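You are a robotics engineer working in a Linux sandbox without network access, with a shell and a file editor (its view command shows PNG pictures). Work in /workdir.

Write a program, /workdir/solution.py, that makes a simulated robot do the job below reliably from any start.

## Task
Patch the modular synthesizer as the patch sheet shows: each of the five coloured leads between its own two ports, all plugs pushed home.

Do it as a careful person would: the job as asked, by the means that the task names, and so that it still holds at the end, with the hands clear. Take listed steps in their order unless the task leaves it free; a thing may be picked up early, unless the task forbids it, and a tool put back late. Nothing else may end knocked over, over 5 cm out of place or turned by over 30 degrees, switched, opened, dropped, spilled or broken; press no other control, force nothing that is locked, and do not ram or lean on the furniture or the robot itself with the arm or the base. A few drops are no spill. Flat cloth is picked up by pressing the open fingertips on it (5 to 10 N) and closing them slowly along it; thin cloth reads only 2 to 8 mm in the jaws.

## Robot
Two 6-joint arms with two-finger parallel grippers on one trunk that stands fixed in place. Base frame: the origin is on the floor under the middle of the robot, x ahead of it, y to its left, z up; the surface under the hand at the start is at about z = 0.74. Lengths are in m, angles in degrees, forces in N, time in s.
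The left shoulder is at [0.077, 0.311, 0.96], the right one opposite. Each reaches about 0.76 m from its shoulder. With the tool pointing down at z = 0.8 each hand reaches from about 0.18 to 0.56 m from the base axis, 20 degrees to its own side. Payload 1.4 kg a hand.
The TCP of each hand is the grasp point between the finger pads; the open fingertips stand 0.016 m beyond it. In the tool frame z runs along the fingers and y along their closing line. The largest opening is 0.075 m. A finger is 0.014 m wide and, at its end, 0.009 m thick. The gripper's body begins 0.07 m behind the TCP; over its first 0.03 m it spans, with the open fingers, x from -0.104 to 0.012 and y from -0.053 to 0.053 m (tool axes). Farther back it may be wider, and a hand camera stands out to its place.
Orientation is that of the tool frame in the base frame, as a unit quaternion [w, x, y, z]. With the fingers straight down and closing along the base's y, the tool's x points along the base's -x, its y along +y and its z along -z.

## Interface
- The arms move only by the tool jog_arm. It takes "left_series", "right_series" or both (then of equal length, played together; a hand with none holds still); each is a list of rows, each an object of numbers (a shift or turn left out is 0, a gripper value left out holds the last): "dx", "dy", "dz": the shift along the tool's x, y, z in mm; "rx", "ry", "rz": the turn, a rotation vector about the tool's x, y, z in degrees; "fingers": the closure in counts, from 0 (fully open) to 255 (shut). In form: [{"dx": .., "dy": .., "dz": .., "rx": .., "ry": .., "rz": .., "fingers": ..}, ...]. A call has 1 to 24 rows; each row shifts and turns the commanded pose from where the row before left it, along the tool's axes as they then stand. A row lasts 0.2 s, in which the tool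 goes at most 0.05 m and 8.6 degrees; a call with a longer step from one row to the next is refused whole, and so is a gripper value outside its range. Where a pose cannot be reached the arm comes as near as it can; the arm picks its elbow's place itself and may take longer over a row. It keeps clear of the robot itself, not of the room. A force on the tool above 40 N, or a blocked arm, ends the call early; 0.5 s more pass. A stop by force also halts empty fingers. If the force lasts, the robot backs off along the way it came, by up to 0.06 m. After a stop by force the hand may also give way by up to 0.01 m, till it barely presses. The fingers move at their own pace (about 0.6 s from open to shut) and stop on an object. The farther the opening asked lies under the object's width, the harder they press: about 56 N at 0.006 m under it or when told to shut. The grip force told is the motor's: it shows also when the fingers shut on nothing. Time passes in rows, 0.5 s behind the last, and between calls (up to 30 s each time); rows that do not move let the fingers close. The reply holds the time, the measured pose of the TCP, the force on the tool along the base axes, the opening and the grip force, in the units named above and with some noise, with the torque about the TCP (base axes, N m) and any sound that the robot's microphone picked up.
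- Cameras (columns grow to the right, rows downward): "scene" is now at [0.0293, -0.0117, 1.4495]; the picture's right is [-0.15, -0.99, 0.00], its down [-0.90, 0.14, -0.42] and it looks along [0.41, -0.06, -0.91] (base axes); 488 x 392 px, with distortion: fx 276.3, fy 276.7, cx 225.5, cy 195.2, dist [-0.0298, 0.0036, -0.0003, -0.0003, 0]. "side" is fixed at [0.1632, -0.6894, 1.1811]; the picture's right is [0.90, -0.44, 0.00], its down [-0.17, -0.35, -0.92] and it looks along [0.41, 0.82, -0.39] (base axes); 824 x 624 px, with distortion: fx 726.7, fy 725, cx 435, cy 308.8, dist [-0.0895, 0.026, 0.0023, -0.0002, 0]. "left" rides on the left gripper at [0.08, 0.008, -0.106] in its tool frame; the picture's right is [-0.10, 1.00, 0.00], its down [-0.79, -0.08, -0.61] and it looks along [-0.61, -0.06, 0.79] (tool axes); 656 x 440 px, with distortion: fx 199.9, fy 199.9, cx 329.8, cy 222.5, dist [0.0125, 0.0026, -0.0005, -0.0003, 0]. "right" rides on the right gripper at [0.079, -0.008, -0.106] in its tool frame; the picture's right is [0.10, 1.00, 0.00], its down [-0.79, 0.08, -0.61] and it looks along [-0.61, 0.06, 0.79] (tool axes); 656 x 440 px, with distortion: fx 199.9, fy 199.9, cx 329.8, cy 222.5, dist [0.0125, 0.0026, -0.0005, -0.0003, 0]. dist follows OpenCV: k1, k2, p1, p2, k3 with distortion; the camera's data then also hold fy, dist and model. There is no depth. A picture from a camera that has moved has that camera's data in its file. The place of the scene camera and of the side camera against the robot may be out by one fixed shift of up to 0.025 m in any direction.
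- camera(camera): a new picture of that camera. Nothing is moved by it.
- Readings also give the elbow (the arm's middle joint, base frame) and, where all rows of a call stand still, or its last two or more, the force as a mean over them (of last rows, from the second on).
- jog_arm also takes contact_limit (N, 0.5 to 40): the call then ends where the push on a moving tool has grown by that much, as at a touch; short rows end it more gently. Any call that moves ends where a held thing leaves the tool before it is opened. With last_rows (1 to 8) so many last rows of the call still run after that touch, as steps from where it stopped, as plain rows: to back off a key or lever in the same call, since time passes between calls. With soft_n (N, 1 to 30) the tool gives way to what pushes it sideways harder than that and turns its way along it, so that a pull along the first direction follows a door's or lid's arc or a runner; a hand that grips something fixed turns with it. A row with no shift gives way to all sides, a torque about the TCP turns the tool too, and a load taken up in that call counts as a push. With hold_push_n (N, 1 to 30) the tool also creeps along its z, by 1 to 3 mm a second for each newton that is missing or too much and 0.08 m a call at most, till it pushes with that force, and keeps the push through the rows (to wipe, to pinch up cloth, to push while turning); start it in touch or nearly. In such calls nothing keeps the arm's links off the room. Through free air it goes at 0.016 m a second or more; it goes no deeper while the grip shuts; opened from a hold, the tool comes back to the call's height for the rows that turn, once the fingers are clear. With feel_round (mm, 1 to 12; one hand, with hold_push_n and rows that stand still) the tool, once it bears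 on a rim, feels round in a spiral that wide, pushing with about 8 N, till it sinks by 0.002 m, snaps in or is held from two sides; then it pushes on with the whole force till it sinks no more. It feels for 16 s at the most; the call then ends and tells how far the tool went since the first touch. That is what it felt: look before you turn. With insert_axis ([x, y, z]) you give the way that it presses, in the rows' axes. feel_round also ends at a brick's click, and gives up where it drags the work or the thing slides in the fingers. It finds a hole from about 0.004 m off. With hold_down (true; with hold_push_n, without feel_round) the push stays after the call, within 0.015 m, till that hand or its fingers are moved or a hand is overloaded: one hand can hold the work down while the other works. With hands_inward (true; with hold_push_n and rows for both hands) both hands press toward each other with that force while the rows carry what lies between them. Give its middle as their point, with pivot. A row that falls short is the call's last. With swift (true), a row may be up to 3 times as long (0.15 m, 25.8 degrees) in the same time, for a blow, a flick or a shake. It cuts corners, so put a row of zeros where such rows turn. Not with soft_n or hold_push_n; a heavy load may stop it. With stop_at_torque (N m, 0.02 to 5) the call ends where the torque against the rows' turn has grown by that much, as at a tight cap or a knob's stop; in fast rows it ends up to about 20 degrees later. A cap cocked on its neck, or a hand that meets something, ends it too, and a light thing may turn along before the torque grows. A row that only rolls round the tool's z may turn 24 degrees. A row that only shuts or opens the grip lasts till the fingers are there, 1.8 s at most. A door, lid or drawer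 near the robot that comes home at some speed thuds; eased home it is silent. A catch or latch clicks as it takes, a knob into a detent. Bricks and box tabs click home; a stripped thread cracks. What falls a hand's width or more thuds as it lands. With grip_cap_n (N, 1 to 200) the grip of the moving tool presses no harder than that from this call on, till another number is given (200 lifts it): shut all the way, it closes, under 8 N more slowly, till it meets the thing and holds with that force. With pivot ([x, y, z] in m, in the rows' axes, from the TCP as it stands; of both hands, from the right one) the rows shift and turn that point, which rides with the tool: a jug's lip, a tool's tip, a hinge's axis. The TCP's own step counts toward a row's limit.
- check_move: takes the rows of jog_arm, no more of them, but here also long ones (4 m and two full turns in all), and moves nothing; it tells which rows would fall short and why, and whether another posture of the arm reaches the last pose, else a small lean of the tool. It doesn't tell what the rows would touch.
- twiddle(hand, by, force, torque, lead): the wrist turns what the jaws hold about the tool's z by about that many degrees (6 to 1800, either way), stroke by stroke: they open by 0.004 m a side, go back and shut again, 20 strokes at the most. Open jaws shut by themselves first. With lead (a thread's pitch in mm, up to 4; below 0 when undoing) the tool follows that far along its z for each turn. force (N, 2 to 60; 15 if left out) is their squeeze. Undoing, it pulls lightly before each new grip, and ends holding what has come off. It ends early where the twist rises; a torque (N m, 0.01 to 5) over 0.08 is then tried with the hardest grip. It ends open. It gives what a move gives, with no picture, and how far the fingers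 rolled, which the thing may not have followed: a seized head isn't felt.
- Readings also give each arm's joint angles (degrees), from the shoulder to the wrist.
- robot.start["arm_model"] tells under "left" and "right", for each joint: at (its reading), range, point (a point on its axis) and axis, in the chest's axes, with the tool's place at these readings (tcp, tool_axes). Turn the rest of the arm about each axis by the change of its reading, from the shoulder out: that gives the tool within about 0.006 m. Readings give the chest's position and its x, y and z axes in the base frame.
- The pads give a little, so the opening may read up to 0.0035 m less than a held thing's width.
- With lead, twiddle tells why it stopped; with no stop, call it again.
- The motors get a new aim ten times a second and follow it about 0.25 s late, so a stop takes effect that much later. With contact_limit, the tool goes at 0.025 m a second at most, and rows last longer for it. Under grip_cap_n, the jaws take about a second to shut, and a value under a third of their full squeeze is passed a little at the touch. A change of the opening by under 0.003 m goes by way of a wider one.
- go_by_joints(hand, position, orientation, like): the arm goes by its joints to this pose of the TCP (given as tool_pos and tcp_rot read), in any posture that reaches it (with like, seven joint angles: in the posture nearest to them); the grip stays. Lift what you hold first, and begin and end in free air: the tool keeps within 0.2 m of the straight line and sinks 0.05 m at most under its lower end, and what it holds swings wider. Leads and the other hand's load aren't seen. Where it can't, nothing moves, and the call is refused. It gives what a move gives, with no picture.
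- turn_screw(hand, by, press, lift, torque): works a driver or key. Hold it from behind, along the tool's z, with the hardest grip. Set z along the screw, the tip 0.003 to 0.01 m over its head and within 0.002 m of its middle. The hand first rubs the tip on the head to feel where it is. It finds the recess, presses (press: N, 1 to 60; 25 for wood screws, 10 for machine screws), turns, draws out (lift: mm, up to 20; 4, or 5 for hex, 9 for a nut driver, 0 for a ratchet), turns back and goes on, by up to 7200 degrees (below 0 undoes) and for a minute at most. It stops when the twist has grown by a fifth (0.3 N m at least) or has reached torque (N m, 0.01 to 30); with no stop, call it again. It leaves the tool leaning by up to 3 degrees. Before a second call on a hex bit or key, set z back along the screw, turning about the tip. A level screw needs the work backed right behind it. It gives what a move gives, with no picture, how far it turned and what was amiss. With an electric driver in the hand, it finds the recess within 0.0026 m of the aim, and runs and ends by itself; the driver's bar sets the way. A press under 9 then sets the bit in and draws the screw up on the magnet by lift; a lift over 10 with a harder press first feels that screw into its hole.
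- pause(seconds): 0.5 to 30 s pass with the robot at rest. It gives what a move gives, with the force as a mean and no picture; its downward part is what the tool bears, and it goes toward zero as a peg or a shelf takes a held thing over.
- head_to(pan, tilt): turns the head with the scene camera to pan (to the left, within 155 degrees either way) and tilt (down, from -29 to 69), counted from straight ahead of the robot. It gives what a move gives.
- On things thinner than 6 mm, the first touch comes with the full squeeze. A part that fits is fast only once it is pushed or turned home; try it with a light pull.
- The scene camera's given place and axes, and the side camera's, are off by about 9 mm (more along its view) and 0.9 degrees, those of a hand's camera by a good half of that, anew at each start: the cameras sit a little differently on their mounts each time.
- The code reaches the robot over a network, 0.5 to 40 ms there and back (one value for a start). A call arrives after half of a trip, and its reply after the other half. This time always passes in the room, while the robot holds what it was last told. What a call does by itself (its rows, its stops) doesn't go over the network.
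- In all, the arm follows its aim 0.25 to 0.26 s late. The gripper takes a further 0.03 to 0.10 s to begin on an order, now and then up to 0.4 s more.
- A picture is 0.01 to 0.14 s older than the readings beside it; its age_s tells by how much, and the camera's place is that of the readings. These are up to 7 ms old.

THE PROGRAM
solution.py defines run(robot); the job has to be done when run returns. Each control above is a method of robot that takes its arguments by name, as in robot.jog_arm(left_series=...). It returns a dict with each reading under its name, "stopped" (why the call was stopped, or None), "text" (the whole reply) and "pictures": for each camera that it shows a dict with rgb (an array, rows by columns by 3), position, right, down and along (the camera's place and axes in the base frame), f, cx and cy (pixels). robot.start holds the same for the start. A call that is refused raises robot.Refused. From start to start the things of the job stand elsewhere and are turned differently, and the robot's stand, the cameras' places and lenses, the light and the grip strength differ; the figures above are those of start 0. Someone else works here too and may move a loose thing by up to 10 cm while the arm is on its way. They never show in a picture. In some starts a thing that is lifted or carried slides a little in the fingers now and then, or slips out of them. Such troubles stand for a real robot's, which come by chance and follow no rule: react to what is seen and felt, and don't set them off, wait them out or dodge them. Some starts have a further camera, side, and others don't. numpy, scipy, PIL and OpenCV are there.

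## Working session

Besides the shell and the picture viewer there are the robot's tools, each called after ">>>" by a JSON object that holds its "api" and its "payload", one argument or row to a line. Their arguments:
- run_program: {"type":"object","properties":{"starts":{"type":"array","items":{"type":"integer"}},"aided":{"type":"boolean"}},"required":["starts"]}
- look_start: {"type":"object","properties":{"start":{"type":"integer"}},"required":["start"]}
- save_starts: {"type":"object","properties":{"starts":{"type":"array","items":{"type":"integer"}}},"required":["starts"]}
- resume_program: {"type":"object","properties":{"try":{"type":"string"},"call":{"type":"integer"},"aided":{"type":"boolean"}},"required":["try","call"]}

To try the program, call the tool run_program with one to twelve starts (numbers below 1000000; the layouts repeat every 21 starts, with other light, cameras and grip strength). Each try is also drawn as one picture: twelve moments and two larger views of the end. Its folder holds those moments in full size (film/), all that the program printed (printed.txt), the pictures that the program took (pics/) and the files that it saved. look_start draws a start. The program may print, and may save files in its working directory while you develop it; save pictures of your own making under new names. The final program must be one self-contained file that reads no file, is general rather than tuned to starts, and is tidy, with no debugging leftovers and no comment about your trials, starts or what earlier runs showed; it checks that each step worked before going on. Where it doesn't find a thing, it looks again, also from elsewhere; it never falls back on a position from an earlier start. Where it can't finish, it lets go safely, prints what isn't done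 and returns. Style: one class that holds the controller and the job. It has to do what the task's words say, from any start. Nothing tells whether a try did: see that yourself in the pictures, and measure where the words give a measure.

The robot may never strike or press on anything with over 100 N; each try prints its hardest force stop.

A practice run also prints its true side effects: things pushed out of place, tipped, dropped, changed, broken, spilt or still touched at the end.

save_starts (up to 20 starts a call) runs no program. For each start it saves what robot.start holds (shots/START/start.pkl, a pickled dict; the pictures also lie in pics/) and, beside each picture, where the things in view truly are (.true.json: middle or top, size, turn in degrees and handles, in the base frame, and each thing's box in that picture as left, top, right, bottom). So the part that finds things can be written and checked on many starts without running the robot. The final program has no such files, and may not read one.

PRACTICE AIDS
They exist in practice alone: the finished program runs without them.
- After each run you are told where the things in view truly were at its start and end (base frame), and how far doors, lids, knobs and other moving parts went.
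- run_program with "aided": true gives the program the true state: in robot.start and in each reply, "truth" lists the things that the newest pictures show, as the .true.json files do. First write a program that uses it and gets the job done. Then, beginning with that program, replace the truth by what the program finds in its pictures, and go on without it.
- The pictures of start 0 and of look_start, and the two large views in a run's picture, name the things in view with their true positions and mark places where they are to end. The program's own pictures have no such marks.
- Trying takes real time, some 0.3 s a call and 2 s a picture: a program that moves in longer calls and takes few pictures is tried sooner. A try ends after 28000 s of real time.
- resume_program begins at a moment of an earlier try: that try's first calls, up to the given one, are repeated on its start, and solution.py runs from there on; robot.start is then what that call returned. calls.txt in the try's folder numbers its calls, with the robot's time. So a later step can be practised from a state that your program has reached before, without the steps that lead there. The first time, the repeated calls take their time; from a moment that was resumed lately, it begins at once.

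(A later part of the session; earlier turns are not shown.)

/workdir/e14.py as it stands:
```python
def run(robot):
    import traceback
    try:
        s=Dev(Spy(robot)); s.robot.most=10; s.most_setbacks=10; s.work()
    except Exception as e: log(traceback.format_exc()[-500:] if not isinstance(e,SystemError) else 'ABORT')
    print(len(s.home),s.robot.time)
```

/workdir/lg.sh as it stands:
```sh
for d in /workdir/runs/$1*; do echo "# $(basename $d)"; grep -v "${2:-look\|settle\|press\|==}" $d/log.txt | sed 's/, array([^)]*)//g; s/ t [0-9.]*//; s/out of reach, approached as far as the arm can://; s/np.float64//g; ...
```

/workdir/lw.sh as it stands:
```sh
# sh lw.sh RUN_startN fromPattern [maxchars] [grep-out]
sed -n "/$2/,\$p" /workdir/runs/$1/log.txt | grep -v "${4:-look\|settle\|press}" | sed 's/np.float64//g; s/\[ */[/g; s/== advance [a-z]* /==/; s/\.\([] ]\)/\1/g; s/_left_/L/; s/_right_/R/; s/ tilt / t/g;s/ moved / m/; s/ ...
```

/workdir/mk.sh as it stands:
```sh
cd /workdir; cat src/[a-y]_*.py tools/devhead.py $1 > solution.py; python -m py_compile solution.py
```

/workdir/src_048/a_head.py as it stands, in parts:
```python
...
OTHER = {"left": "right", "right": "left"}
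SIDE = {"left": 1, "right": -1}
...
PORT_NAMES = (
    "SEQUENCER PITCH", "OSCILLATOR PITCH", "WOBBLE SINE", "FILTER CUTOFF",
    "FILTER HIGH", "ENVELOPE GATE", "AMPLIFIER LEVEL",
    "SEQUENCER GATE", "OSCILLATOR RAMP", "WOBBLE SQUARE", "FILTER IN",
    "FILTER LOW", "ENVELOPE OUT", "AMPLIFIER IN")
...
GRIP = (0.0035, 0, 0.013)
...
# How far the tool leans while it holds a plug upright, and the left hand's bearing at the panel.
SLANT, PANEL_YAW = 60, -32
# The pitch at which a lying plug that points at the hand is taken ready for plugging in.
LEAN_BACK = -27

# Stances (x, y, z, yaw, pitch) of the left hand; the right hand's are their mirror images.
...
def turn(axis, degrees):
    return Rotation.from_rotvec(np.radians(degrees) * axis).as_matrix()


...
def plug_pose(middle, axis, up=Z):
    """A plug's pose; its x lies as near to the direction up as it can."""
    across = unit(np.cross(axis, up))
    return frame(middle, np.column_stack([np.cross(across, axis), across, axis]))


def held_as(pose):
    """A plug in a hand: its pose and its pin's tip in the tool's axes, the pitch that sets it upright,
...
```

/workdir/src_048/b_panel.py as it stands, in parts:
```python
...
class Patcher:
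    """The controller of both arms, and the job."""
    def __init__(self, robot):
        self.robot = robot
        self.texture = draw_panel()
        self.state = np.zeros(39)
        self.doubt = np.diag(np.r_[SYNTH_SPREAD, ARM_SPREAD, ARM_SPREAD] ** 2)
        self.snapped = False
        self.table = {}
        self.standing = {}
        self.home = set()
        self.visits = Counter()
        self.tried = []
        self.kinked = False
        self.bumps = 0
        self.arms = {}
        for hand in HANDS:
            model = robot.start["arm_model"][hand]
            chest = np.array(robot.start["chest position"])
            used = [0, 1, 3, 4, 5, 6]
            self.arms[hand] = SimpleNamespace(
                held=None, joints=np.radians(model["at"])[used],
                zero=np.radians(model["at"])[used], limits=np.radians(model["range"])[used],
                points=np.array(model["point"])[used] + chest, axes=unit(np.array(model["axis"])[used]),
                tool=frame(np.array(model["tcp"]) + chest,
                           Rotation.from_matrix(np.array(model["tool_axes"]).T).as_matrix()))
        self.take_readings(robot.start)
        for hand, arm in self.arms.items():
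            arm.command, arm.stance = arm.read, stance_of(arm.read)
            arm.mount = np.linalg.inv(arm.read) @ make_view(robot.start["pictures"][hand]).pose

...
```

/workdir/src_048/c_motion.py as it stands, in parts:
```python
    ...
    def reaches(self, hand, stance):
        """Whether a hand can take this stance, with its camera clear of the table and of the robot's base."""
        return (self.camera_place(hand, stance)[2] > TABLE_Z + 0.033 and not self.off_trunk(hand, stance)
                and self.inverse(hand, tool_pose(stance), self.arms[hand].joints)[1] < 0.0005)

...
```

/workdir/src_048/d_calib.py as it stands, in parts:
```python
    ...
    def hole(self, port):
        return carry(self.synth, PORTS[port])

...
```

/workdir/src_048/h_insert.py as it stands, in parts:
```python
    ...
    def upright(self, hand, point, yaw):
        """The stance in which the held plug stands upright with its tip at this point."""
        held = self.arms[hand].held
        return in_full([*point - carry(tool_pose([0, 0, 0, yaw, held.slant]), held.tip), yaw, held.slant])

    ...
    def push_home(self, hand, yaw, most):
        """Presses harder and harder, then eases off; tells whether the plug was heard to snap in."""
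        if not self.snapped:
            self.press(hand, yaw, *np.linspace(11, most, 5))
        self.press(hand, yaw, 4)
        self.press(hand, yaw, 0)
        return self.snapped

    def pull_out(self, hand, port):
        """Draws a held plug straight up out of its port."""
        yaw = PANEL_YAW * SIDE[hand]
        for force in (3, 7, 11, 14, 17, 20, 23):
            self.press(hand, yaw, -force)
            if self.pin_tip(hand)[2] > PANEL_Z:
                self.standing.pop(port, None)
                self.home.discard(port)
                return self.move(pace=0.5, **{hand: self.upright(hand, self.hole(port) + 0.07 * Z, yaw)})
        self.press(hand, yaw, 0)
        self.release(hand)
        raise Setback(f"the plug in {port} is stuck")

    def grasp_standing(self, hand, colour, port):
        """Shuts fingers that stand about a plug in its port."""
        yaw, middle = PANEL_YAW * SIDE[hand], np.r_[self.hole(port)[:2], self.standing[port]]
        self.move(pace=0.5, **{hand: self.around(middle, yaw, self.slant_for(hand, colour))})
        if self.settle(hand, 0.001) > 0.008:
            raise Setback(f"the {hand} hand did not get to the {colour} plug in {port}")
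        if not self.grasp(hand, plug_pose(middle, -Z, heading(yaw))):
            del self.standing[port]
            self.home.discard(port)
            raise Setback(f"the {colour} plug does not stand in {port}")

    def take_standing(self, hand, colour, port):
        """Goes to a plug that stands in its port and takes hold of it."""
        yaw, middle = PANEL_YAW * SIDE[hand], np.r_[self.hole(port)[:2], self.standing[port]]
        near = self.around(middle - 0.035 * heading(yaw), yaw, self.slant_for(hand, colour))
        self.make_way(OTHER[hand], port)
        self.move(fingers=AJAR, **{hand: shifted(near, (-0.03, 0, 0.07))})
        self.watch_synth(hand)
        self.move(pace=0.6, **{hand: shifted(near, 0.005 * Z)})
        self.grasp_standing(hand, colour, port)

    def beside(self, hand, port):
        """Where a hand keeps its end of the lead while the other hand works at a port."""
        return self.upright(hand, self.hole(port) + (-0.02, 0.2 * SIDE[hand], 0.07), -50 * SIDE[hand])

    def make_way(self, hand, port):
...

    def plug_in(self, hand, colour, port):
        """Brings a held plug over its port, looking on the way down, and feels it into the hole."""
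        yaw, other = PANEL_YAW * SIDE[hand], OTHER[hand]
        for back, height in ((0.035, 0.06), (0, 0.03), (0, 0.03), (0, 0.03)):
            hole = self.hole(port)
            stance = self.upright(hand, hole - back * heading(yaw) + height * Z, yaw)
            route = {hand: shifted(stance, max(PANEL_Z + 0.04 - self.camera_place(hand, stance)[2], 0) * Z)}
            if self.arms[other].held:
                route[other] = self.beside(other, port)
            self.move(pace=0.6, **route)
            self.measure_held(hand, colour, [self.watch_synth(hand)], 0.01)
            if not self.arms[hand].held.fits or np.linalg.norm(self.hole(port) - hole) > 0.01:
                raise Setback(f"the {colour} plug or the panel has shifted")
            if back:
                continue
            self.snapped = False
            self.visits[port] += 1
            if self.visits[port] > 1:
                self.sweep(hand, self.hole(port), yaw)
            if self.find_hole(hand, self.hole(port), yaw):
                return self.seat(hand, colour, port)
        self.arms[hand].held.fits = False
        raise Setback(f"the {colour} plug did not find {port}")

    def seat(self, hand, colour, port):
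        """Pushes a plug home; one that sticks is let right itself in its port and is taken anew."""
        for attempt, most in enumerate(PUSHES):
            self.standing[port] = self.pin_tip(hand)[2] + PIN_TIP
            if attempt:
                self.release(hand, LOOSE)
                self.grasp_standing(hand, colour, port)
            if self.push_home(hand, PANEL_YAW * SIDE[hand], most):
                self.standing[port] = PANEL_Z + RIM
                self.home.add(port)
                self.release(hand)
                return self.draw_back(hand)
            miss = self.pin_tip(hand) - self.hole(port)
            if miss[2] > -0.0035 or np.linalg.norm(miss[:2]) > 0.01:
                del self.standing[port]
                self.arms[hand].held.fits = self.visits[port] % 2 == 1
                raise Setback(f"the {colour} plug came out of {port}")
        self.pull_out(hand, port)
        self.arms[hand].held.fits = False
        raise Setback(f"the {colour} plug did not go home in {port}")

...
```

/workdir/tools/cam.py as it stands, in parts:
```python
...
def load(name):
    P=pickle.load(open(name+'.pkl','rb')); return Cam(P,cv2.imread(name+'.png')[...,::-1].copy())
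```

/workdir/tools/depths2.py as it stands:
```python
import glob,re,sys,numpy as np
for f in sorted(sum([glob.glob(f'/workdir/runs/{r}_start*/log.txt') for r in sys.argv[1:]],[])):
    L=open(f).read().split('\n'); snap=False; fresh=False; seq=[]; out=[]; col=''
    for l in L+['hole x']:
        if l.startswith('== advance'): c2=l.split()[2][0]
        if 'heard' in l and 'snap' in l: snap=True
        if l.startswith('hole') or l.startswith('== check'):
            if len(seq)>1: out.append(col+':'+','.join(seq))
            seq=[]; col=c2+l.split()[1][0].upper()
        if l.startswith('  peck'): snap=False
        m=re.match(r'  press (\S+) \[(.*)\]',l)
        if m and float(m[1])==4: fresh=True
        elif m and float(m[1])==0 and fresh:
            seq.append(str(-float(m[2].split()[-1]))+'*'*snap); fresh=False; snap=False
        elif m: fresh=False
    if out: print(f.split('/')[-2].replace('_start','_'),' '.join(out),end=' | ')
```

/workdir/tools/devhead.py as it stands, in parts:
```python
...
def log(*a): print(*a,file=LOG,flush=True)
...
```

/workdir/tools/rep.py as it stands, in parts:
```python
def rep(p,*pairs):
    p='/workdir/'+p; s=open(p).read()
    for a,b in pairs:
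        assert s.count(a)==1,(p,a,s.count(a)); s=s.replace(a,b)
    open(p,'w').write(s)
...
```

```bash
cd /workdir; cat > /tmp/ed.py <<'EOF'
exec(open('/workdir/tools/rep.py').read())
rep('src/a_head.py',("SLANT, PANEL_YAW = 60, -32\n","SLANT, PANEL_YAW = 60, -32\n# Its bearings at the front row, the best first: they lay the cable's loop away from the lead's other port.\nFRONT_YAWS = (-10, -17, -24)\n"))
rep('src/b_panel.py',("        self.visits = Counter()\n","        self.yaws = {}\n        self.visits = Counter()\n"))
rep('src/h_insert.py',
('''        """Draws a held plug straight up out of its port."""
        yaw = PANEL_YAW * SIDE[hand]
''','''        """Draws a held plug straight up out of its port."""
        yaw = self.yaws[port]
'''),
('''in its port."""
        yaw, middle = PANEL_YAW * SIDE[hand], ''','''in its port."""
        yaw, middle = self.yaws[port], '''),
('''hold of it."""
        yaw, middle = PANEL_YAW * SIDE[hand], ''','''hold of it."""
        yaw, middle = self.yaws[port], '''),
('''        return self.upright(hand, self.hole(port) + (-0.02, 0.2 * SIDE[hand], 0.07), -50 * SIDE[hand])
''','''        ahead = np.interp(abs(self.yaws[port]), (10, 32), (0.02, -0.02))
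        return self.upright(hand, self.hole(port) + (ahead, 0.2 * SIDE[hand], 0.07), -50 * SIDE[hand])
'''),
('''    def plug_in(self, hand, colour, port):
''','''    def yaw_for(self, hand, port):
        """The bearing at which a hand is to work at a port."""
        for yaw in FRONT_YAWS if hand == "left" and port in PORT_NAMES[7:] else ():
            if self.reaches(hand, self.upright(hand, self.hole(port) + (0.015, -0.015, -0.012), yaw)):
                return yaw
        return PANEL_YAW * SIDE[hand]

    def plug_in(self, hand, colour, port):
'''),
('''        yaw, other = PANEL_YAW * SIDE[hand], OTHER[hand]
''','''        yaw = self.yaws[port] = self.yaw_for(hand, port)
        other = OTHER[hand]
'''),
("self.push_home(hand, PANEL_YAW * SIDE[hand], most)","self.push_home(hand, self.yaws[port], most)"))
EOF
python /tmp/ed.py; cat tools/off.py | head -30; cat > /tmp/r.py <<'EOF'
exec(open('/workdir/tools/off.py').read())
import pickle,glob
f=sorted(glob.glob('/workdir/runs/049_start209/*_v0*.pkl'))[0]
s=Patcher.__new__(Patcher); s.__dict__.update(pickle.load(open(f,'rb'))['ctl'])
for slant in (56,60,66):
  s.arms['left'].held=held_as(plug_pose(np.array(GRIP),turn(Y,slant)@Z,-X))
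  print(slant,[(y,[ (s.state.__setitem__(slice(0,3),(0.56,y,0)),s.yaw_for('left',p))[1] for p in ('OSCILLATOR RAMP','FILTER LOW','ENVELOPE OUT')]) for y in (0.12,0.05,0,-0.05,-0.08,-0.125)])
EOF
timeout 100 python /tmp/r.py
```

```text
import sys,glob,pickle,json,time,numpy as np,cv2
sys.path.insert(0,'/workdir/tools')
from mont import mont
np.set_printoptions(precision=4,suppress=True,linewidth=200)
exec(''.join(open(f).read() for f in sorted(glob.glob('/workdir/src/[a-y]_*.py'))))
TEX=draw_panel()
def loadv(name):
    P=pickle.load(open(name+'.pkl','rb')); P['rgb']=cv2.imread(name+'.png')[...,::-1].copy(); v=make_view(P); v.P=P; return v
def bare():
    s=Patcher.__new__(Patcher); s.texture=TEX; return s
def show(rgb,g=0.7): return np.ascontiguousarray((255*rgb.clip(0,1)**g).astype(np.uint8)[...,::-1])
def fmt(t): return f"{(t[:3]*1000).round(1)} {np.degrees(t[3:]).round(2)}"
class Rb: pass
def fresh(start):
    r=Rb(); r.start=pickle.load(open(f'/workdir/shots/{start}/start.pkl','rb')); return Patcher(r)
def runviews(d,*pats):
    """views of a run (lazily) with poses from the stored controller state"""
    for f in sorted(glob.glob(d+'/[0-9]*.pkl')):
        if pats and not any(p in f.split('/')[-1] for p in pats): continue
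        v=loadv(f[:-4]); v.name=f.split('/')[-1][:-4]; v.cam=v.name.split('_')[1]; s=bare(); s.__dict__.update(v.P['ctl']); [a.__dict__.setdefault('sag',0) for a in s.arms.values()]; v.s=s; v.run=d.split('start')[-1]
        if v.cam in HANDS: v.pose=s.pose(v.cam)@s.mount(v.cam); v.marks=None; v.table=s.table.get(v.cam)
        yield v
def truth(v,col):
    st=v.P['synth_true']; M=v.s.synth@np.linalg.inv(st) if st is not None else np.eye(4)
    return [(carry(M,t['centre']),M[:3,:3]@heading(t['yaw']+90),t['tilt']) for t in v.P['truth'] or [] if t['name']==col+' plug']
def crop(v,plug,agree=None,edges=None,r=36,z=4):
    px,n=outline(v,plug[:3,3],plug[:3,2]); c=np.round(project(v,plug[:3,3])).astype(int)
    im=cv2.copyMakeBorder(show(v.rgb),200,200,200,200,0)[c[1]+200-r-12:c[1]+200+r+12,c[0]+200-r:c[0]+200+r]
    if im.shape[:2]!=(2*r+24,2*r): return np.zeros(((2*r+24)*z,2*r*z,3),np.uint8)
    im=cv2.resize(im,None,fx=z,fy=z,interpolation=cv2.INTER_CUBIC)
56 [(0.12, [-10, -10, -10]), (0.05, [-10, -10, -10]), (0, [-10, -10, -10]), (-0.05, [-10, -10, -10]), (-0.08, [-10, -10, -10]), (-0.125, [-10, -10, -32])]
60 [(0.12, [-10, -10, -10]), (0.05, [-10, -10, -10]), (0, [-10, -10, -10]), (-0.05, [-10, -10, -10]), (-0.08, [-10, -10, -10]), (-0.125, [-10, -10, -24])]
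66 [(0.12, [-10, -10, -10]), (0.05, [-10, -10, -10]), (0, [-10, -10, -10]), (-0.05, [-10, -10, -10]), (-0.08, [-10, -10, -10]), (-0.125, [-10, -10, -17])]
```

```bash
cd /workdir; sh mk.sh e14.py
```

```text
(no output)
```

>>> {"api": "run_program", "payload": {
  "starts": [208,215,209,214,201,203,202,218],
  "aided": true
}}

```text
start 208: the program ran to its end; ended at 1307 s after 1049 calls; force stops 0; side effects: none; picture: runs/050_start208/film.png
truly, at the start (base frame, m): red synth lead middle [0.306, -0.167, 0.744]; red plug middle [0.396, -0.17, 0.746], turned -107.0 degrees; red plug middle [0.4, -0.208, 0.746], turned -104.0 degrees; yellow synth lead middle [0.333, 0.054, 0.743]; yellow plug middle [0.427, 0.078, 0.746], turned -88.0 degrees; yellow plug middle [0.429, 0.036, 0.746], turned -88.0 degrees; green synth lead middle [0.432, -0.356, 0.743]; green plug middle [0.524, -0.322, 0.746], turned -82.0 degrees; green plug middle [0.53, -0.364, 0.746], turned -82.0 degrees; blue synth lead middle [0.345, -0.05, 0.743]; blue plug middle [0.434, -0.011, 0.746], turned -78.0 degrees; blue plug middle [0.443, -0.052, 0.746], turned -79.0 degrees; white synth lead middle [0.323, -0.115, 0.744]; white plug middle [0.425, -0.092, 0.746], turned -87.0 degrees; white plug middle [0.412, -0.133, 0.746], turned -86.0 degrees; low block middle [0.305, 0.295, 0.755], turned -86.0 degrees
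truly, at the end (base frame, m): red synth lead middle [0.601, 0.022, 0.877]; red plug middle [0.559, -0.004, 0.802], turned 119.0 degrees; red plug middle [0.558, 0.044, 0.802], turned 152.0 degrees; yellow synth lead middle [0.54, -0.076, 0.848]; yellow plug middle [0.514, -0.004, 0.802], turned 98.0 degrees; yellow plug middle [0.514, -0.101, 0.802], turned 25.0 degrees; green synth lead middle [0.6, -0.079, 0.823]; green plug middle [0.559, -0.052, 0.802], turned 153.0 degrees; green plug middle [0.559, -0.1, 0.802], turned 101.0 degrees; blue synth lead middle [0.551, -0.193, 0.882]; blue plug middle [0.515, -0.245, 0.803], turned 102.0 degrees; blue plug middle [0.515, -0.148, 0.802], turned 171.0 degrees; white synth lead middle [0.576, -0.188, 0.843]; white plug middle [0.559, -0.245, 0.802], turned -119.0 degrees; white plug middle [0.515, -0.196, 0.802], turned 80.0 degrees; short block middle [0.385, 0.295, 0.767], turned -97.0 degrees
truly, parts that move: brown mailer left inner wall turns from 90 (shut) to 0 (open) degrees: -0 at the start, -0 to -0 on the way, -0 at the end
Setback: the white plug came out of AMPLIFIER LEVEL.
Setback: the white plug did not find AMPLIFIER LEVEL.
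All five leads are patched.
10 1306.9

start 215: the program ran to its end; ended at 705 s after 451 calls; force stops 0; side effects: none; picture: runs/050_start215/film.png
truly, at the start (base frame, m): red synth lead middle [0.308, -0.126, 0.743]; red plug middle [0.4, -0.094, 0.746], turned -83.0 degrees; red plug middle [0.405, -0.136, 0.746], turned -83.0 degrees; yellow synth lead middle [0.301, 0.159, 0.743]; yellow plug middle [0.386, 0.208, 0.746], turned -72.0 degrees; yellow plug middle [0.398, 0.168, 0.746], turned -72.0 degrees; green synth lead middle [0.337, -0.245, 0.743]; green plug middle [0.428, -0.207, 0.746], turned -80.0 degrees; green plug middle [0.435, -0.248, 0.746], turned -80.0 degrees; blue synth lead middle [0.299, 0.087, 0.743]; blue plug middle [0.394, 0.112, 0.746], turned -87.0 degrees; blue plug middle [0.396, 0.07, 0.746], turned -87.0 degrees; white synth lead middle [0.318, -0.022, 0.743]; white plug middle [0.401, 0.03, 0.746], turned -71.0 degrees; white plug middle [0.415, -0.01, 0.746], turned -71.0 degrees; low block middle [0.305, 0.318, 0.755], turned -94.0 degrees
truly, at the end (base frame, m): red synth lead middle [0.581, 0.116, 0.882]; red plug middle [0.543, 0.092, 0.802], turned 94.0 degrees; red plug middle [0.542, 0.141, 0.802], turned 148.0 degrees; yellow synth lead middle [0.528, 0.02, 0.848]; yellow plug middle [0.499, 0.091, 0.802], turned 107.0 degrees; yellow plug middle [0.502, -0.005, 0.802], turned 28.0 degrees; green synth lead middle [0.587, 0.018, 0.823]; green plug middle [0.545, 0.044, 0.802], turned 147.0 degrees; green plug middle [0.546, -0.003, 0.802], turned 95.0 degrees; blue synth lead middle [0.534, -0.125, 0.849]; blue plug middle [0.504, -0.053, 0.802], turned 81.0 degrees; blue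 plug middle [0.507, -0.149, 0.802], turned 28.0 degrees; white synth lead middle [0.566, -0.105, 0.824]; white plug middle [0.505, -0.101, 0.802], turned 100.0 degrees; white plug middle [0.551, -0.148, 0.802], turned 33.0 degrees; short block middle [0.385, 0.318, 0.767], turned -86.0 degrees
truly, parts that move: brown mailer left inner wall turns from 90 (shut) to 0 (open) degrees: -0 at the start, -0 to -0 on the way, -0 at the end
All five leads are patched.
10 705.0

start 209: the program ran to its end; ended at 808 s after 530 calls; force stops 0; side effects: none; picture: runs/050_start209/film.png
truly, at the start (base frame, m): red synth lead middle [0.304, 0.029, 0.743]; red plug middle [0.397, 0.034, 0.746], turned -100.0 degrees; red plug middle [0.398, -0.004, 0.746], turned -101.0 degrees; yellow synth lead middle [0.341, 0.252, 0.743]; yellow plug middle [0.429, 0.294, 0.746], turned -77.0 degrees; yellow plug middle [0.438, 0.253, 0.746], turned -77.0 degrees; green synth lead middle [0.445, -0.129, 0.743]; green plug middle [0.542, -0.141, 0.746], turned -109.0 degrees; green plug middle [0.528, -0.18, 0.746], turned -109.0 degrees; blue synth lead middle [0.293, 0.191, 0.743]; blue plug middle [0.387, 0.217, 0.746], turned -87.0 degrees; blue plug middle [0.39, 0.175, 0.746], turned -87.0 degrees; white synth lead middle [0.29, 0.094, 0.743]; white plug middle [0.387, 0.116, 0.746], turned -87.0 degrees; white plug middle [0.384, 0.088, 0.746], turned -81.0 degrees; brown mailer left front ear middle [0.304, -0.368, 0.741], turned to -0.0 degrees (shut 90.0, open 0.0)
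truly, at the end (base frame, m): red synth lead middle [0.6, 0.242, 0.823]; red plug middle [0.557, 0.269, 0.802], turned 89.0 degrees; red plug middle [0.557, 0.221, 0.802], turned 30.0 degrees; yellow synth lead middle [0.539, 0.15, 0.848]; yellow plug middle [0.513, 0.222, 0.802], turned 94.0 degrees; yellow plug middle [0.512, 0.126, 0.802], turned 32.0 degrees; green synth lead middle [0.598, 0.147, 0.822]; green plug middle [0.556, 0.173, 0.802], turned 144.0 degrees; green plug middle [0.556, 0.125, 0.802], turned 88.0 degrees; blue synth lead middle [0.546, 0.028, 0.836]; blue plug middle [0.511, 0.078, 0.802], turned 74.0 degrees; blue plug middle [0.511, -0.018, 0.802], turned 30.0 degrees; white synth lead middle [0.577, 0.033, 0.861]; white plug middle [0.554, -0.019, 0.802], turned 29.0 degrees; white plug middle [0.511, 0.03, 0.802], turned 81.0 degrees; brown mailer left inner wall middle [0.385, -0.289, 0.741], turned to -0.0 degrees (shut 90.0, open 0.0)
truly, parts that move: brown mailer left front ear turns from 90 (shut) to 0 (open) degrees: -0 at the start, -0 to -0 on the way, -0 at the end; brown mailer left inner wall turns from 90 (shut) to 0 (open) degrees: -0 at the start, -0 to -0 on the way, -0 at the end
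Setback: the blue plug came out of FILTER LOW.
Setback: the blue plug came out of FILTER LOW.
All five leads are patched.
10 807.9

start 214: the program ran to its end; ended at 768 s after 481 calls; force stops 0; side effects: none; picture: runs/050_start214/film.png
truly, at the start (base frame, m): red synth lead middle [0.288, -0.089, 0.743]; red plug middle [0.383, -0.069, 0.746], turned -91.0 degrees; red plug middle [0.383, -0.111, 0.746], turned -91.0 degrees; yellow synth lead middle [0.443, 0.225, 0.743]; yellow plug middle [0.541, 0.229, 0.746], turned -100.0 degrees; yellow plug middle [0.534, 0.188, 0.746], turned -100.0 degrees; green synth lead middle [0.291, -0.232, 0.743]; green plug middle [0.365, -0.167, 0.746], turned -61.0 degrees; green plug middle [0.385, -0.204, 0.746], turned -61.0 degrees; blue synth lead middle [0.288, 0.075, 0.743]; blue plug middle [0.375, 0.119, 0.746], turned -75.0 degrees; blue plug middle [0.386, 0.079, 0.746], turned -75.0 degrees; white synth lead middle [0.316, -0.009, 0.743]; white plug middle [0.409, 0.024, 0.746], turned -83.0 degrees; white plug middle [0.414, -0.018, 0.746], turned -83.0 degrees; low block middle [0.305, 0.318, 0.755], turned -94.0 degrees
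truly, at the end (base frame, m): red synth lead middle [0.56, 0.056, 0.826]; red plug middle [0.536, 0.097, 0.802], turned 122.0 degrees; red plug middle [0.538, 0.049, 0.802], turned 120.0 degrees; yellow synth lead middle [0.524, 0.005, 0.887]; yellow plug middle [0.498, -0.048, 0.802], turned 29.0 degrees; yellow plug middle [0.494, 0.048, 0.802], turned 85.0 degrees; green synth lead middle [0.582, -0.026, 0.823]; green plug middle [0.54, 0.002, 0.802], turned 149.0 degrees; green plug middle [0.542, -0.046, 0.802], turned 90.0 degrees; blue synth lead middle [0.53, -0.169, 0.845]; blue plug middle [0.499, -0.096, 0.802], turned 83.0 degrees; blue plug middle [0.503, -0.192, 0.802], turned 28.0 degrees; white synth lead middle [0.565, -0.164, 0.826]; white plug middle [0.501, -0.144, 0.802], turned 91.0 degrees; white plug middle [0.547, -0.19, 0.802], turned 28.0 degrees; short block middle [0.385, 0.318, 0.767], turned -86.0 degrees
truly, parts that move: brown mailer left inner wall turns from 90 (shut) to 0 (open) degrees: -0 at the start, -0 to -0 on the way, -0 at the end; brown mailer left back ear turns from 90 (shut) to 0 (open) degrees: 0 at the start, 0 to 0 on the way, 0 at the end
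All five leads are patched.
10 767.5

start 201: the program ran to its end; ended at 799 s after 513 calls; force stops 0; side effects: none; picture: runs/050_start201/film.png
truly, at the start (base frame, m): red synth lead middle [0.318, -0.114, 0.744]; red plug middle [0.411, -0.093, 0.746], turned -88.0 degrees; red plug middle [0.413, -0.135, 0.746], turned -88.0 degrees; yellow synth lead middle [0.384, 0.201, 0.743]; yellow plug middle [0.468, 0.251, 0.746], turned -72.0 degrees; yellow plug middle [0.481, 0.211, 0.746], turned -72.0 degrees; green synth lead middle [0.226, -0.086, 0.742]; green plug middle [0.318, -0.054, 0.746], turned -83.0 degrees; green plug middle [0.323, -0.096, 0.746], turned -83.0 degrees; blue synth lead middle [0.306, 0.099, 0.743]; blue plug middle [0.402, 0.115, 0.746], turned -93.0 degrees; blue plug middle [0.4, 0.073, 0.746], turned -93.0 degrees; white synth lead middle [0.301, -0.027, 0.743]; white plug middle [0.391, 0.008, 0.746], turned -79.0 degrees; white plug middle [0.399, -0.033, 0.746], turned -79.0 degrees; low block middle [0.305, 0.318, 0.755], turned -94.0 degrees
truly, at the end (base frame, m): red synth lead middle [0.578, 0.087, 0.875]; red plug middle [0.535, 0.061, 0.802], turned 121.0 degrees; red plug middle [0.534, 0.109, 0.802], turned 147.0 degrees; yellow synth lead middle [0.488, 0.025, 0.891]; yellow plug middle [0.491, -0.035, 0.802], turned -59.0 degrees; yellow plug middle [0.491, 0.061, 0.802], turned -174.0 degrees; green synth lead middle [0.576, -0.014, 0.824]; green plug middle [0.535, 0.013, 0.802], turned 147.0 degrees; green plug middle [0.535, -0.035, 0.802], turned 95.0 degrees; blue synth lead middle [0.521, -0.155, 0.841]; blue plug middle [0.491, -0.083, 0.802], turned 108.0 degrees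; blue plug middle [0.492, -0.179, 0.802], turned 30.0 degrees; white synth lead middle [0.548, -0.149, 0.824]; white plug middle [0.492, -0.131, 0.802], turned 164.0 degrees; white plug middle [0.536, -0.179, 0.802], turned 121.0 degrees; short block middle [0.385, 0.318, 0.767], turned -86.0 degrees
truly, parts that move: brown mailer left inner wall turns from 90 (shut) to 0 (open) degrees: -0 at the start, -0 to -0 on the way, -0 at the end
All five leads are patched.
10 799.0

start 203: the program ran to its end; ended at 734 s after 489 calls; force stops 0; side effects: none; picture: runs/050_start203/film.png
truly, at the start (base frame, m): red synth lead middle [0.299, -0.079, 0.744]; red plug middle [0.387, -0.081, 0.746], turned -109.0 degrees; red plug middle [0.395, -0.119, 0.746], turned -104.0 degrees; yellow synth lead middle [0.352, 0.184, 0.743]; yellow plug middle [0.444, 0.215, 0.746], turned -84.0 degrees; yellow plug middle [0.449, 0.174, 0.746], turned -84.0 degrees; green synth lead middle [0.278, -0.193, 0.743]; green plug middle [0.369, -0.158, 0.746], turned -81.0 degrees; green plug middle [0.376, -0.199, 0.746], turned -81.0 degrees; blue synth lead middle [0.254, 0.029, 0.743]; blue plug middle [0.352, 0.036, 0.746], turned -98.0 degrees; blue plug middle [0.345, -0.01, 0.746], turned -102.0 degrees; white synth lead middle [0.315, -0.024, 0.744]; white plug middle [0.416, 0.003, 0.746], turned -85.0 degrees; white plug middle [0.405, -0.035, 0.746], turned -81.0 degrees; short block middle [0.385, 0.318, 0.767], turned -86.0 degrees
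truly, at the end (base frame, m): red synth lead middle [0.585, 0.077, 0.822]; red plug middle [0.542, 0.102, 0.802], turned 148.0 degrees; red plug middle [0.544, 0.054, 0.802], turned 89.0 degrees; yellow synth lead middle [0.527, 0.011, 0.889]; yellow plug middle [0.506, -0.044, 0.801], turned 31.0 degrees; yellow plug middle [0.5, 0.052, 0.802], turned 108.0 degrees; green synth lead middle [0.592, -0.019, 0.823]; green plug middle [0.547, 0.006, 0.802], turned 149.0 degrees; green plug middle [0.55, -0.042, 0.802], turned 75.0 degrees; blue synth lead middle [0.537, -0.162, 0.85]; blue plug middle [0.508, -0.092, 0.802], turned 95.0 degrees; blue plug middle [0.513, -0.188, 0.802], turned 32.0 degrees; white synth lead middle [0.571, -0.151, 0.878]; white plug middle [0.511, -0.14, 0.802], turned 27.0 degrees; white plug middle [0.558, -0.186, 0.802], turned -102.0 degrees; short block middle [0.385, 0.318, 0.767], turned -86.0 degrees
truly, parts that move: brown mailer left inner wall turns from 90 (shut) to 0 (open) degrees: -0 at the start, -0 to -0 on the way, -0 at the end; brown mailer left lid wing turns from 90 (shut) to 0 (open) degrees: 0 at the start, 0 to 0 on the way, 0 at the end
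All five leads are patched.
10 734.2

start 202: the program ran to its end; ended at 707 s after 441 calls; force stops 0; side effects: none; picture: runs/050_start202/film.png
truly, at the start (base frame, m): red synth lead middle [0.334, -0.188, 0.743]; red plug middle [0.428, -0.163, 0.746], turned -88.0 degrees; red plug middle [0.43, -0.205, 0.746], turned -88.0 degrees; yellow synth lead middle [0.438, 0.114, 0.743]; yellow plug middle [0.532, 0.139, 0.746], turned -88.0 degrees; yellow plug middle [0.534, 0.097, 0.746], turned -88.0 degrees; green synth lead middle [0.314, -0.285, 0.743]; green plug middle [0.411, -0.27, 0.746], turned -94.0 degrees; green plug middle [0.409, -0.312, 0.746], turned -94.0 degrees; blue synth lead middle [0.3, -0.046, 0.743]; blue plug middle [0.392, -0.012, 0.746], turned -82.0 degrees; blue plug middle [0.398, -0.053, 0.746], turned -82.0 degrees; white synth lead middle [0.323, -0.112, 0.743]; white plug middle [0.418, -0.086, 0.746], turned -87.0 degrees; white plug middle [0.42, -0.128, 0.746], turned -87.0 degrees; low block middle [0.305, 0.218, 0.755], turned -94.0 degrees
truly, at the end (base frame, m): red synth lead middle [0.586, 0.001, 0.88]; red plug middle [0.547, -0.026, 0.802], turned 122.0 degrees; red plug middle [0.544, 0.022, 0.802], turned 147.0 degrees; yellow synth lead middle [0.532, -0.098, 0.849]; yellow plug middle [0.503, -0.029, 0.802], turned 103.0 degrees; yellow plug middle [0.507, -0.125, 0.802], turned 29.0 degrees; green synth lead middle [0.59, -0.101, 0.823]; green plug middle [0.549, -0.074, 0.802], turned 148.0 degrees; green plug middle [0.552, -0.122, 0.802], turned 112.0 degrees; blue synth lead middle [0.552, -0.215, 0.826]; blue plug middle [0.51, -0.172, 0.802], turned 166.0 degrees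; blue plug middle [0.514, -0.269, 0.802], turned 101.0 degrees; white synth lead middle [0.572, -0.222, 0.825]; white plug middle [0.512, -0.22, 0.802], turned 159.0 degrees; white plug middle [0.558, -0.266, 0.802], turned 97.0 degrees; short block middle [0.385, 0.295, 0.767], turned -97.0 degrees
truly, parts that move: brown mailer left inner wall turns from 90 (shut) to 0 (open) degrees: -0 at the start, -0 to -0 on the way, -0 at the end
All five leads are patched.
10 707.3

start 218: the program ran to its end; ended at 726 s after 474 calls; force stops 0; side effects: none; picture: runs/050_start218/film.png
truly, at the start (base frame, m): red synth lead middle [0.318, -0.165, 0.744]; red plug middle [0.408, -0.123, 0.746], turned -76.0 degrees; red plug middle [0.412, -0.158, 0.746], turned -72.0 degrees; yellow synth lead middle [0.303, 0.088, 0.744]; yellow plug middle [0.386, 0.127, 0.746], turned -77.0 degrees; yellow plug middle [0.398, 0.113, 0.746], turned -67.0 degrees; green synth lead middle [0.325, -0.211, 0.744]; green plug middle [0.423, -0.219, 0.746], turned -104.0 degrees; green plug middle [0.409, -0.258, 0.746], turned -108.0 degrees; blue synth lead middle [0.315, 0.036, 0.744]; blue plug middle [0.406, 0.034, 0.746], turned -105.0 degrees; blue plug middle [0.413, 0.009, 0.746], turned -97.0 degrees; white synth lead middle [0.295, -0.064, 0.743]; white plug middle [0.391, -0.047, 0.746], turned -92.0 degrees; white plug middle [0.389, -0.089, 0.746], turned -92.0 degrees; low block middle [0.305, 0.345, 0.755], turned -86.0 degrees
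truly, at the end (base frame, m): red synth lead middle [0.575, 0.042, 0.821]; red plug middle [0.54, 0.077, 0.802], turned 143.0 degrees; red plug middle [0.542, 0.029, 0.802], turned 117.0 degrees; yellow synth lead middle [0.507, -0.01, 0.893]; yellow plug middle [0.498, 0.026, 0.802], turned -12.0 degrees; yellow plug middle [0.503, -0.07, 0.802], turned 162.0 degrees; green synth lead middle [0.589, -0.051, 0.826]; green plug middle [0.545, -0.019, 0.802], turned 1.0 degrees; green plug middle [0.547, -0.067, 0.802], turned -57.0 degrees; blue synth lead middle [0.508, -0.154, 0.892]; blue plug middle [0.511, -0.213, 0.802], turned -60.0 degrees; blue plug middle [0.506, -0.118, 0.802], turned -155.0 degrees; white synth lead middle [0.568, -0.166, 0.825]; white plug middle [0.508, -0.165, 0.802], turned 168.0 degrees; white plug middle [0.555, -0.211, 0.802], turned 93.0 degrees; short block middle [0.385, 0.268, 0.767], turned -86.0 degrees
truly, parts that move: brown mailer left inner wall turns from 90 (shut) to 0 (open) degrees: -0 at the start, -0 to -0 on the way, -0 at the end
All five leads are patched.
10 726.0
```

```bash
cd /workdir; for d in runs/050_start*; do echo -n "${d#*start}: "; grep "^hole" $d/log.txt | sed 's/hole //; s/left /L/; s/right /R/; s/True //; s/False /x/' | tr '\n' ' '; echo; done; python tools/depths2.py 050; echo; sed -n '/advance blue/,$p' runs/050_start209/log.txt | grep -v "look\|settle\|lying\|hanging\|==" | sed 's/np.float64//g; s/\[ */[/g' | sed -n '/^held/,$p' | head -48 | cut -c1-80 | tr '\n' '|' | tr -s ' '
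```

```text
201: L1 R1 L1 R1 L1 R4 L1 R9 L2 R1 
202: L4 R1 L1 R1 L1 R1 L1 R1 L1 R3 
203: L11 R1 L1 R1 L1 R1 L1 R1 L1 R1 
208: L1 R1 L1 R1 L1 R1 L4 Rx12 Rx12 R7 Rx12 Rx12 Rx12 L1 R3 L1 R1 
209: L2 R1 L2 R1 L1 R1 L1 R2 L1 L1 L1 R2 
214: L1 R2 L1 R1 L1 R4 L1 R1 L2 R1 
215: L2 R1 L2 R1 L1 R3 L1 R2 L2 R1 
218: L1 R2 L1 R1 L1 R1 L7 R1 L1 R1 
050_208 rR:10.6,16.0* yR:9.7,14.2* | 050_215 gL:9.7,14.5* | 050_218 rL:9.9,14.7* | 
held left [3.4 -0.4 13.6] 56.4|refind 097_right_415 [0.43 0.49] moved 2.7 err [0.9 -2.2 0.7] tilt 4/4|held right [2.9 0.3 14.8] 62.7|refind 098_left_417 [0.19] moved 4.6 err [32.5 -4.2 -1.7] tilt 5/7|held left [3.4 -0.4 13.6] 56.4|refind 099_left_419 [0.24] moved 5.8 err [32.5 -4.9 -2.1] tilt 1/8|held left [2.1 -2.1 13.2] 56.4| peck [-0. 0.] [-9.6 2.6 -13.3]| press 8 [-15.1 2.1 -21.9]|hole left True 1| press 20.0 [-17.2 3.2 -27.2]| press 4 [-13. 3.7 -20.8]| press 0 [-10.6 3.2 -19.2]|SETBACK 429 the blue plug came out of FILTER LOW|refind 103_right_438 [0.28 0.07] moved 5.9 err [37.5 -6.3 -1.1] tilt 4/5|held left [1.3 -2.4 13.9] 56.3|refind 103_right_438 [0.39 0.5 ] moved 0.9 err [0.7 -3.7 0.4] tilt 4/4|held right [2.5 0.3 15.6] 63.3|refind 104_left_440 [0.2] moved 2.3 err [34.2 -4.8 -1.9] tilt 1/6|held left [1.3 -2.7 13.5] 56.5|refind 105_left_442 [0.37] moved 0.3 err [33.4 -2.2 -2.6] tilt 6/7|held left [1.4 -2.6 13.5] 56.5| peck [-0. 0.] [-8.3 1.9 -10.9]| press 8 [-16.6 1.9 -21.4]|hole left True 1| press 20.0 [-18.3 3.4 -26.6]| press 4 [-12.9 3.5 -20.2]| press 0 [-10.5 4. -18.3]|SETBACK 453 the blue plug came out of FILTER LOW| drawn left [0. -0. -1.]|catch [-52. 66. -10.]|refind 112_left_476 [0.51] moved 2.2 err [2.1 -1.6 1.5] tilt 13/14|grasp left 0.0096 [4.6 0. 13.3] 56.1|refind 114_right_482 [0.42 0.22] moved 3.6 err [2.9 -0.5 0.2] tilt 2/4|held left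 [1.7 -0.6 14.6] 56.3|refind 114_right_482 [0.38 0.39] moved 1.9 err [0.6 -3.3 0.2] tilt 4/4|held right [3.7 0.2 14.2] 63.3|refind 115_left_484 [0.5] moved 0.7 err [0.8 -0.9 -0.7] tilt 0/1|held left [2.2 -0.4 14. ] 56.4|refind 116_left_486 [0.51] moved 0.7 err [0.1 -1. 0.4] tilt 1/1|held left [2.5 -0.3 13.2] 56.4| peck [-0. 0.] [-3.1 0.4 -1.8]| press 8 [-2.9 1.2 -6.8]|hole left True 1| block 495 row 5 (left hand): | > 495 heard: snap| press 20.0 [-1.6 0.4 -14. ]| press 4 [-2. 1.2 -14.9]|
```

```bash
cd /workdir; python - <<'EOF'
import re
L=open('runs/050_start208/log.txt').read().split('\n'); out=[]; last=[]
for i,l in enumerate(L):
    if l.startswith('  peck'): last.append(l)
    if l.startswith('hole'):
        n=int(l.split()[-1])
        if n>=4:
            j=i
            while not L[j].startswith('refind'): j-=1
            pk=[re.findall(r'\[([^\]]*)\]',p)[1].split() for p in last]
            print(l,'|',L[j][7:].replace('np.float64',''),'|',L[j+1][5:],'|',L[j-1][7:].split(' ',1)[1],'| first',pk[0],'last',pk[-1])
        last=[]
EOF
```

```text
hole left True 4 | 075_left_319 [0.35] moved 0.6 err [-3.2  0.9  0.7] tilt 3/2 | left [ 2.9  0.  13.3] 59.4 | 17 2.8 [-1.  -1.9 -0.2] | first ['-0.7', '-0.3', '-1.1'] last ['-4.6', '0.7', '-4.2']
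hole right False 12 | 077_right_360 [0.43] moved 0.7 err [12.6  1.2 -0.6] tilt 1/1 | right [-4.6  1.5 22.9] 58.0 | 18 4.5 [0.9 0.2 0.6] | first ['-1.9', '1.5', '-1.7'] last ['-4.5', '-3.3', '-1.9']
hole right False 12 | 078_right_450 [0.35] moved 0.4 err [12.   1.2 -0.4] tilt 4/1 | right [-4.6  1.5 22.7] 58.0 | 17 3.4 [0.5 0.5 0.4] | first ['-2.5', '-0.7', '-2.3'] last ['-3.1', '-3.5', '-2.1']
hole right True 7 | 079_right_542 [0.31] moved 0.4 err [12.5  1.1 -1. ] tilt 4/2 | right [-4.6  1.4 22.4] 58.0 | 19 3.8 [0.6 0.3 0.4] | first ['-1.3', '0.6', '-2.1'] last ['-1.4', '-2.2', '-3.8']
hole right False 12 | 083_right_608 [0.28] moved 1.4 err [11.6  1.4 -1. ] tilt 4/1 | right [-5.6  1.4 21.6] 58.0 | 19 1.6 [ 0.5 -0.5  0.9] | first ['-2.4', '0.6', '-1.7'] last ['-6.', '-2.', '-2.1']
hole right False 12 | 084_right_695 [0.28] moved 0.7 err [11.4  1.3 -0.7] tilt 4/2 | right [-5.9  1.5 21.6] 58.0 | 18 2.8 [0.6 0.2 0.5] | first ['-3.6', '0.2', '-2.'] last ['-2.8', '0.1', '-1.9']
hole right False 12 | 085_right_786 [0.26] moved 0.8 err [11.3  1.5 -1. ] tilt 4/2 | right [-5.7  1.4 21.5] 58.0 | 18 2.1 [ 0.3 -0.2  0.6] | first ['-3.2', '1.5', '-2.'] last ['1.4', '0.7', '-2.1']
```

```bash
cd /workdir; f() { grep -v "look\|settle\|lying\|press\|peck" | sed 's/np.float64//g; s/\[ */[/g; s/== advance [a-z]* /==/; s/_left_/L/; s/_right_/R/; s/ tilt / t/g;s/ moved / m/; s/ err / /' | cut -c1-100 | tr '\n' '|' | tr -s ' '; echo; }; sed -n '/advance blue/,/^hole/p' runs/050_start209/log.txt | sed '/^hole/q' | f; echo; sed -n '/advance white/,$p' runs/050_start208/log.txt | sed '/^hole right/q' | f
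```

```text
==359 553.2|chosen left 0 0 20 -0.07 [376. 226.] 4|refind 083L365 [0.62] m0.7 [-2.2 -0.9 -0.6] t90/90|grasp left 0.0095 [-0.5 -0. 12. ] -70.5|==371 567.8|hanging 085R378 0.43 [-3. -7. -25.] [0.7 -2.1 1.6] t3/4|refind 086R380 [0.44] m1.4 [-2.4 -2.1 1.3] t3/4|grasp right 0.0099 [2.3 -0. 12.3] 60.8|==383 589.4|==387 609.6|hanging 088L393 0.15 [-45. 76. 4.] [-79.9 24. 35.3] t14/15|hanging 089L395 0.0 None -|hanging 090L397 0.32 [20. 16. -24.] [-3.2 31.8 17.4] t8/9|hanging 091L399 0.09 [-44. 47. 35.] [29.4 52.3 73. ] t18/12|hanging 092L401 0.1 [-45. 74. 15.] [-97.9 14.9 38.4] t22/21|hanging 093L403 0.1 [-0. 73. 19.] [-6.6 124.8 60.8] t12/12|hanging 094L405 0.56 [15. -35. -39.] [2.9 11.3 3.3] t8/12|refind 095L407 [0.35] m2.7 [21.4 -1.4 3.7] t8/5|grasp left 0.0095 [2.3 -0. 13.1] 56.6|==411 640.7|refind 097R415 [0.3 0.05] m6.7 [34.4 -6.1 -0. ] t3/6|held left [3.4 -0.4 13.6] 56.4|refind 097R415 [0.43 0.49] m2.7 [0.9 -2.2 0.7] t4/4|held right [2.9 0.3 14.8] 62.7|refind 098L417 [0.19] m4.6 [32.5 -4.2 -1.7] t5/7|held left [3.4 -0.4 13.6] 56.4|refind 099L419 [0.24] m5.8 [32.5 -4.9 -2.1] t1/8|held left [2.1 -2.1 13.2] 56.4|hole left True 1|

==268 404.4|chosen right 0 0 20 -0.03 [413. -109.] 47|refind 062R274 [0.63] m0.6 [0.2 0.1 -0.4] t90/90|grasp right 0.0098 [1.7 0. 12.1] -70.0|==278 425.1|hanging 064L285 0.0 None -|hanging 065L287 0.0 None -|hanging 066L289 0.0 None -|hanging 067L291 0.5 [2. -10. -26.] [0.6 2.2 1.4] t3/4|refind 068L293 [0.66] m2.5 [-3.4 0.5 0.7] t3/4|grasp left 0.0095 [3.5 -0. 13. ] 59.2|==297 459.1|==301 479.5|hanging 070R307 0.46 [0. -3. -41.] [0.2 0.7 2.4] t3/2|refind 071R309 [0.47] m1.0 [1. 0.6 1.6] t4/2|grasp right 0.0101 [2.5 -0. 12.7] 60.9|==311 493.9|refind 073R315 [0.32 0.14] m1.5 [-7.1 1.5 1. ] t4/2|held left [2.9 0.1 12.9] 59.4|refind 073R315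 [0.29 0.24] m1.6 [0.3 0.7 1.1] t7/1|held right [1.8 0.2 12.6] 60.4|refind 074L317 [0.36] m0.7 [-3.1 0.8 0.8] t3/2|held left [3. 0. 13.2] 59.4|refind 075L319 [0.35] m0.6 [-3.2 0.9 0.7] t3/2|held left [2.9 0. 13.3] 59.4|hole left True 4| block 351 row 5 (left hand): | > 351 heard: snap| drawn left [7. -11. 0.]|plugged white left|==356 548.3|refind 076R358 [0.34] m0.8 [13. 1.1 -0.5] t4/0|held right [-4.1 1.8 23.3] 57.7|refind 077R360 [0.43] m0.7 [12.6 1.2 -0.6] t1/1|held right [-4.6 1.5 22.9] 58.0|hole right False 12|
```

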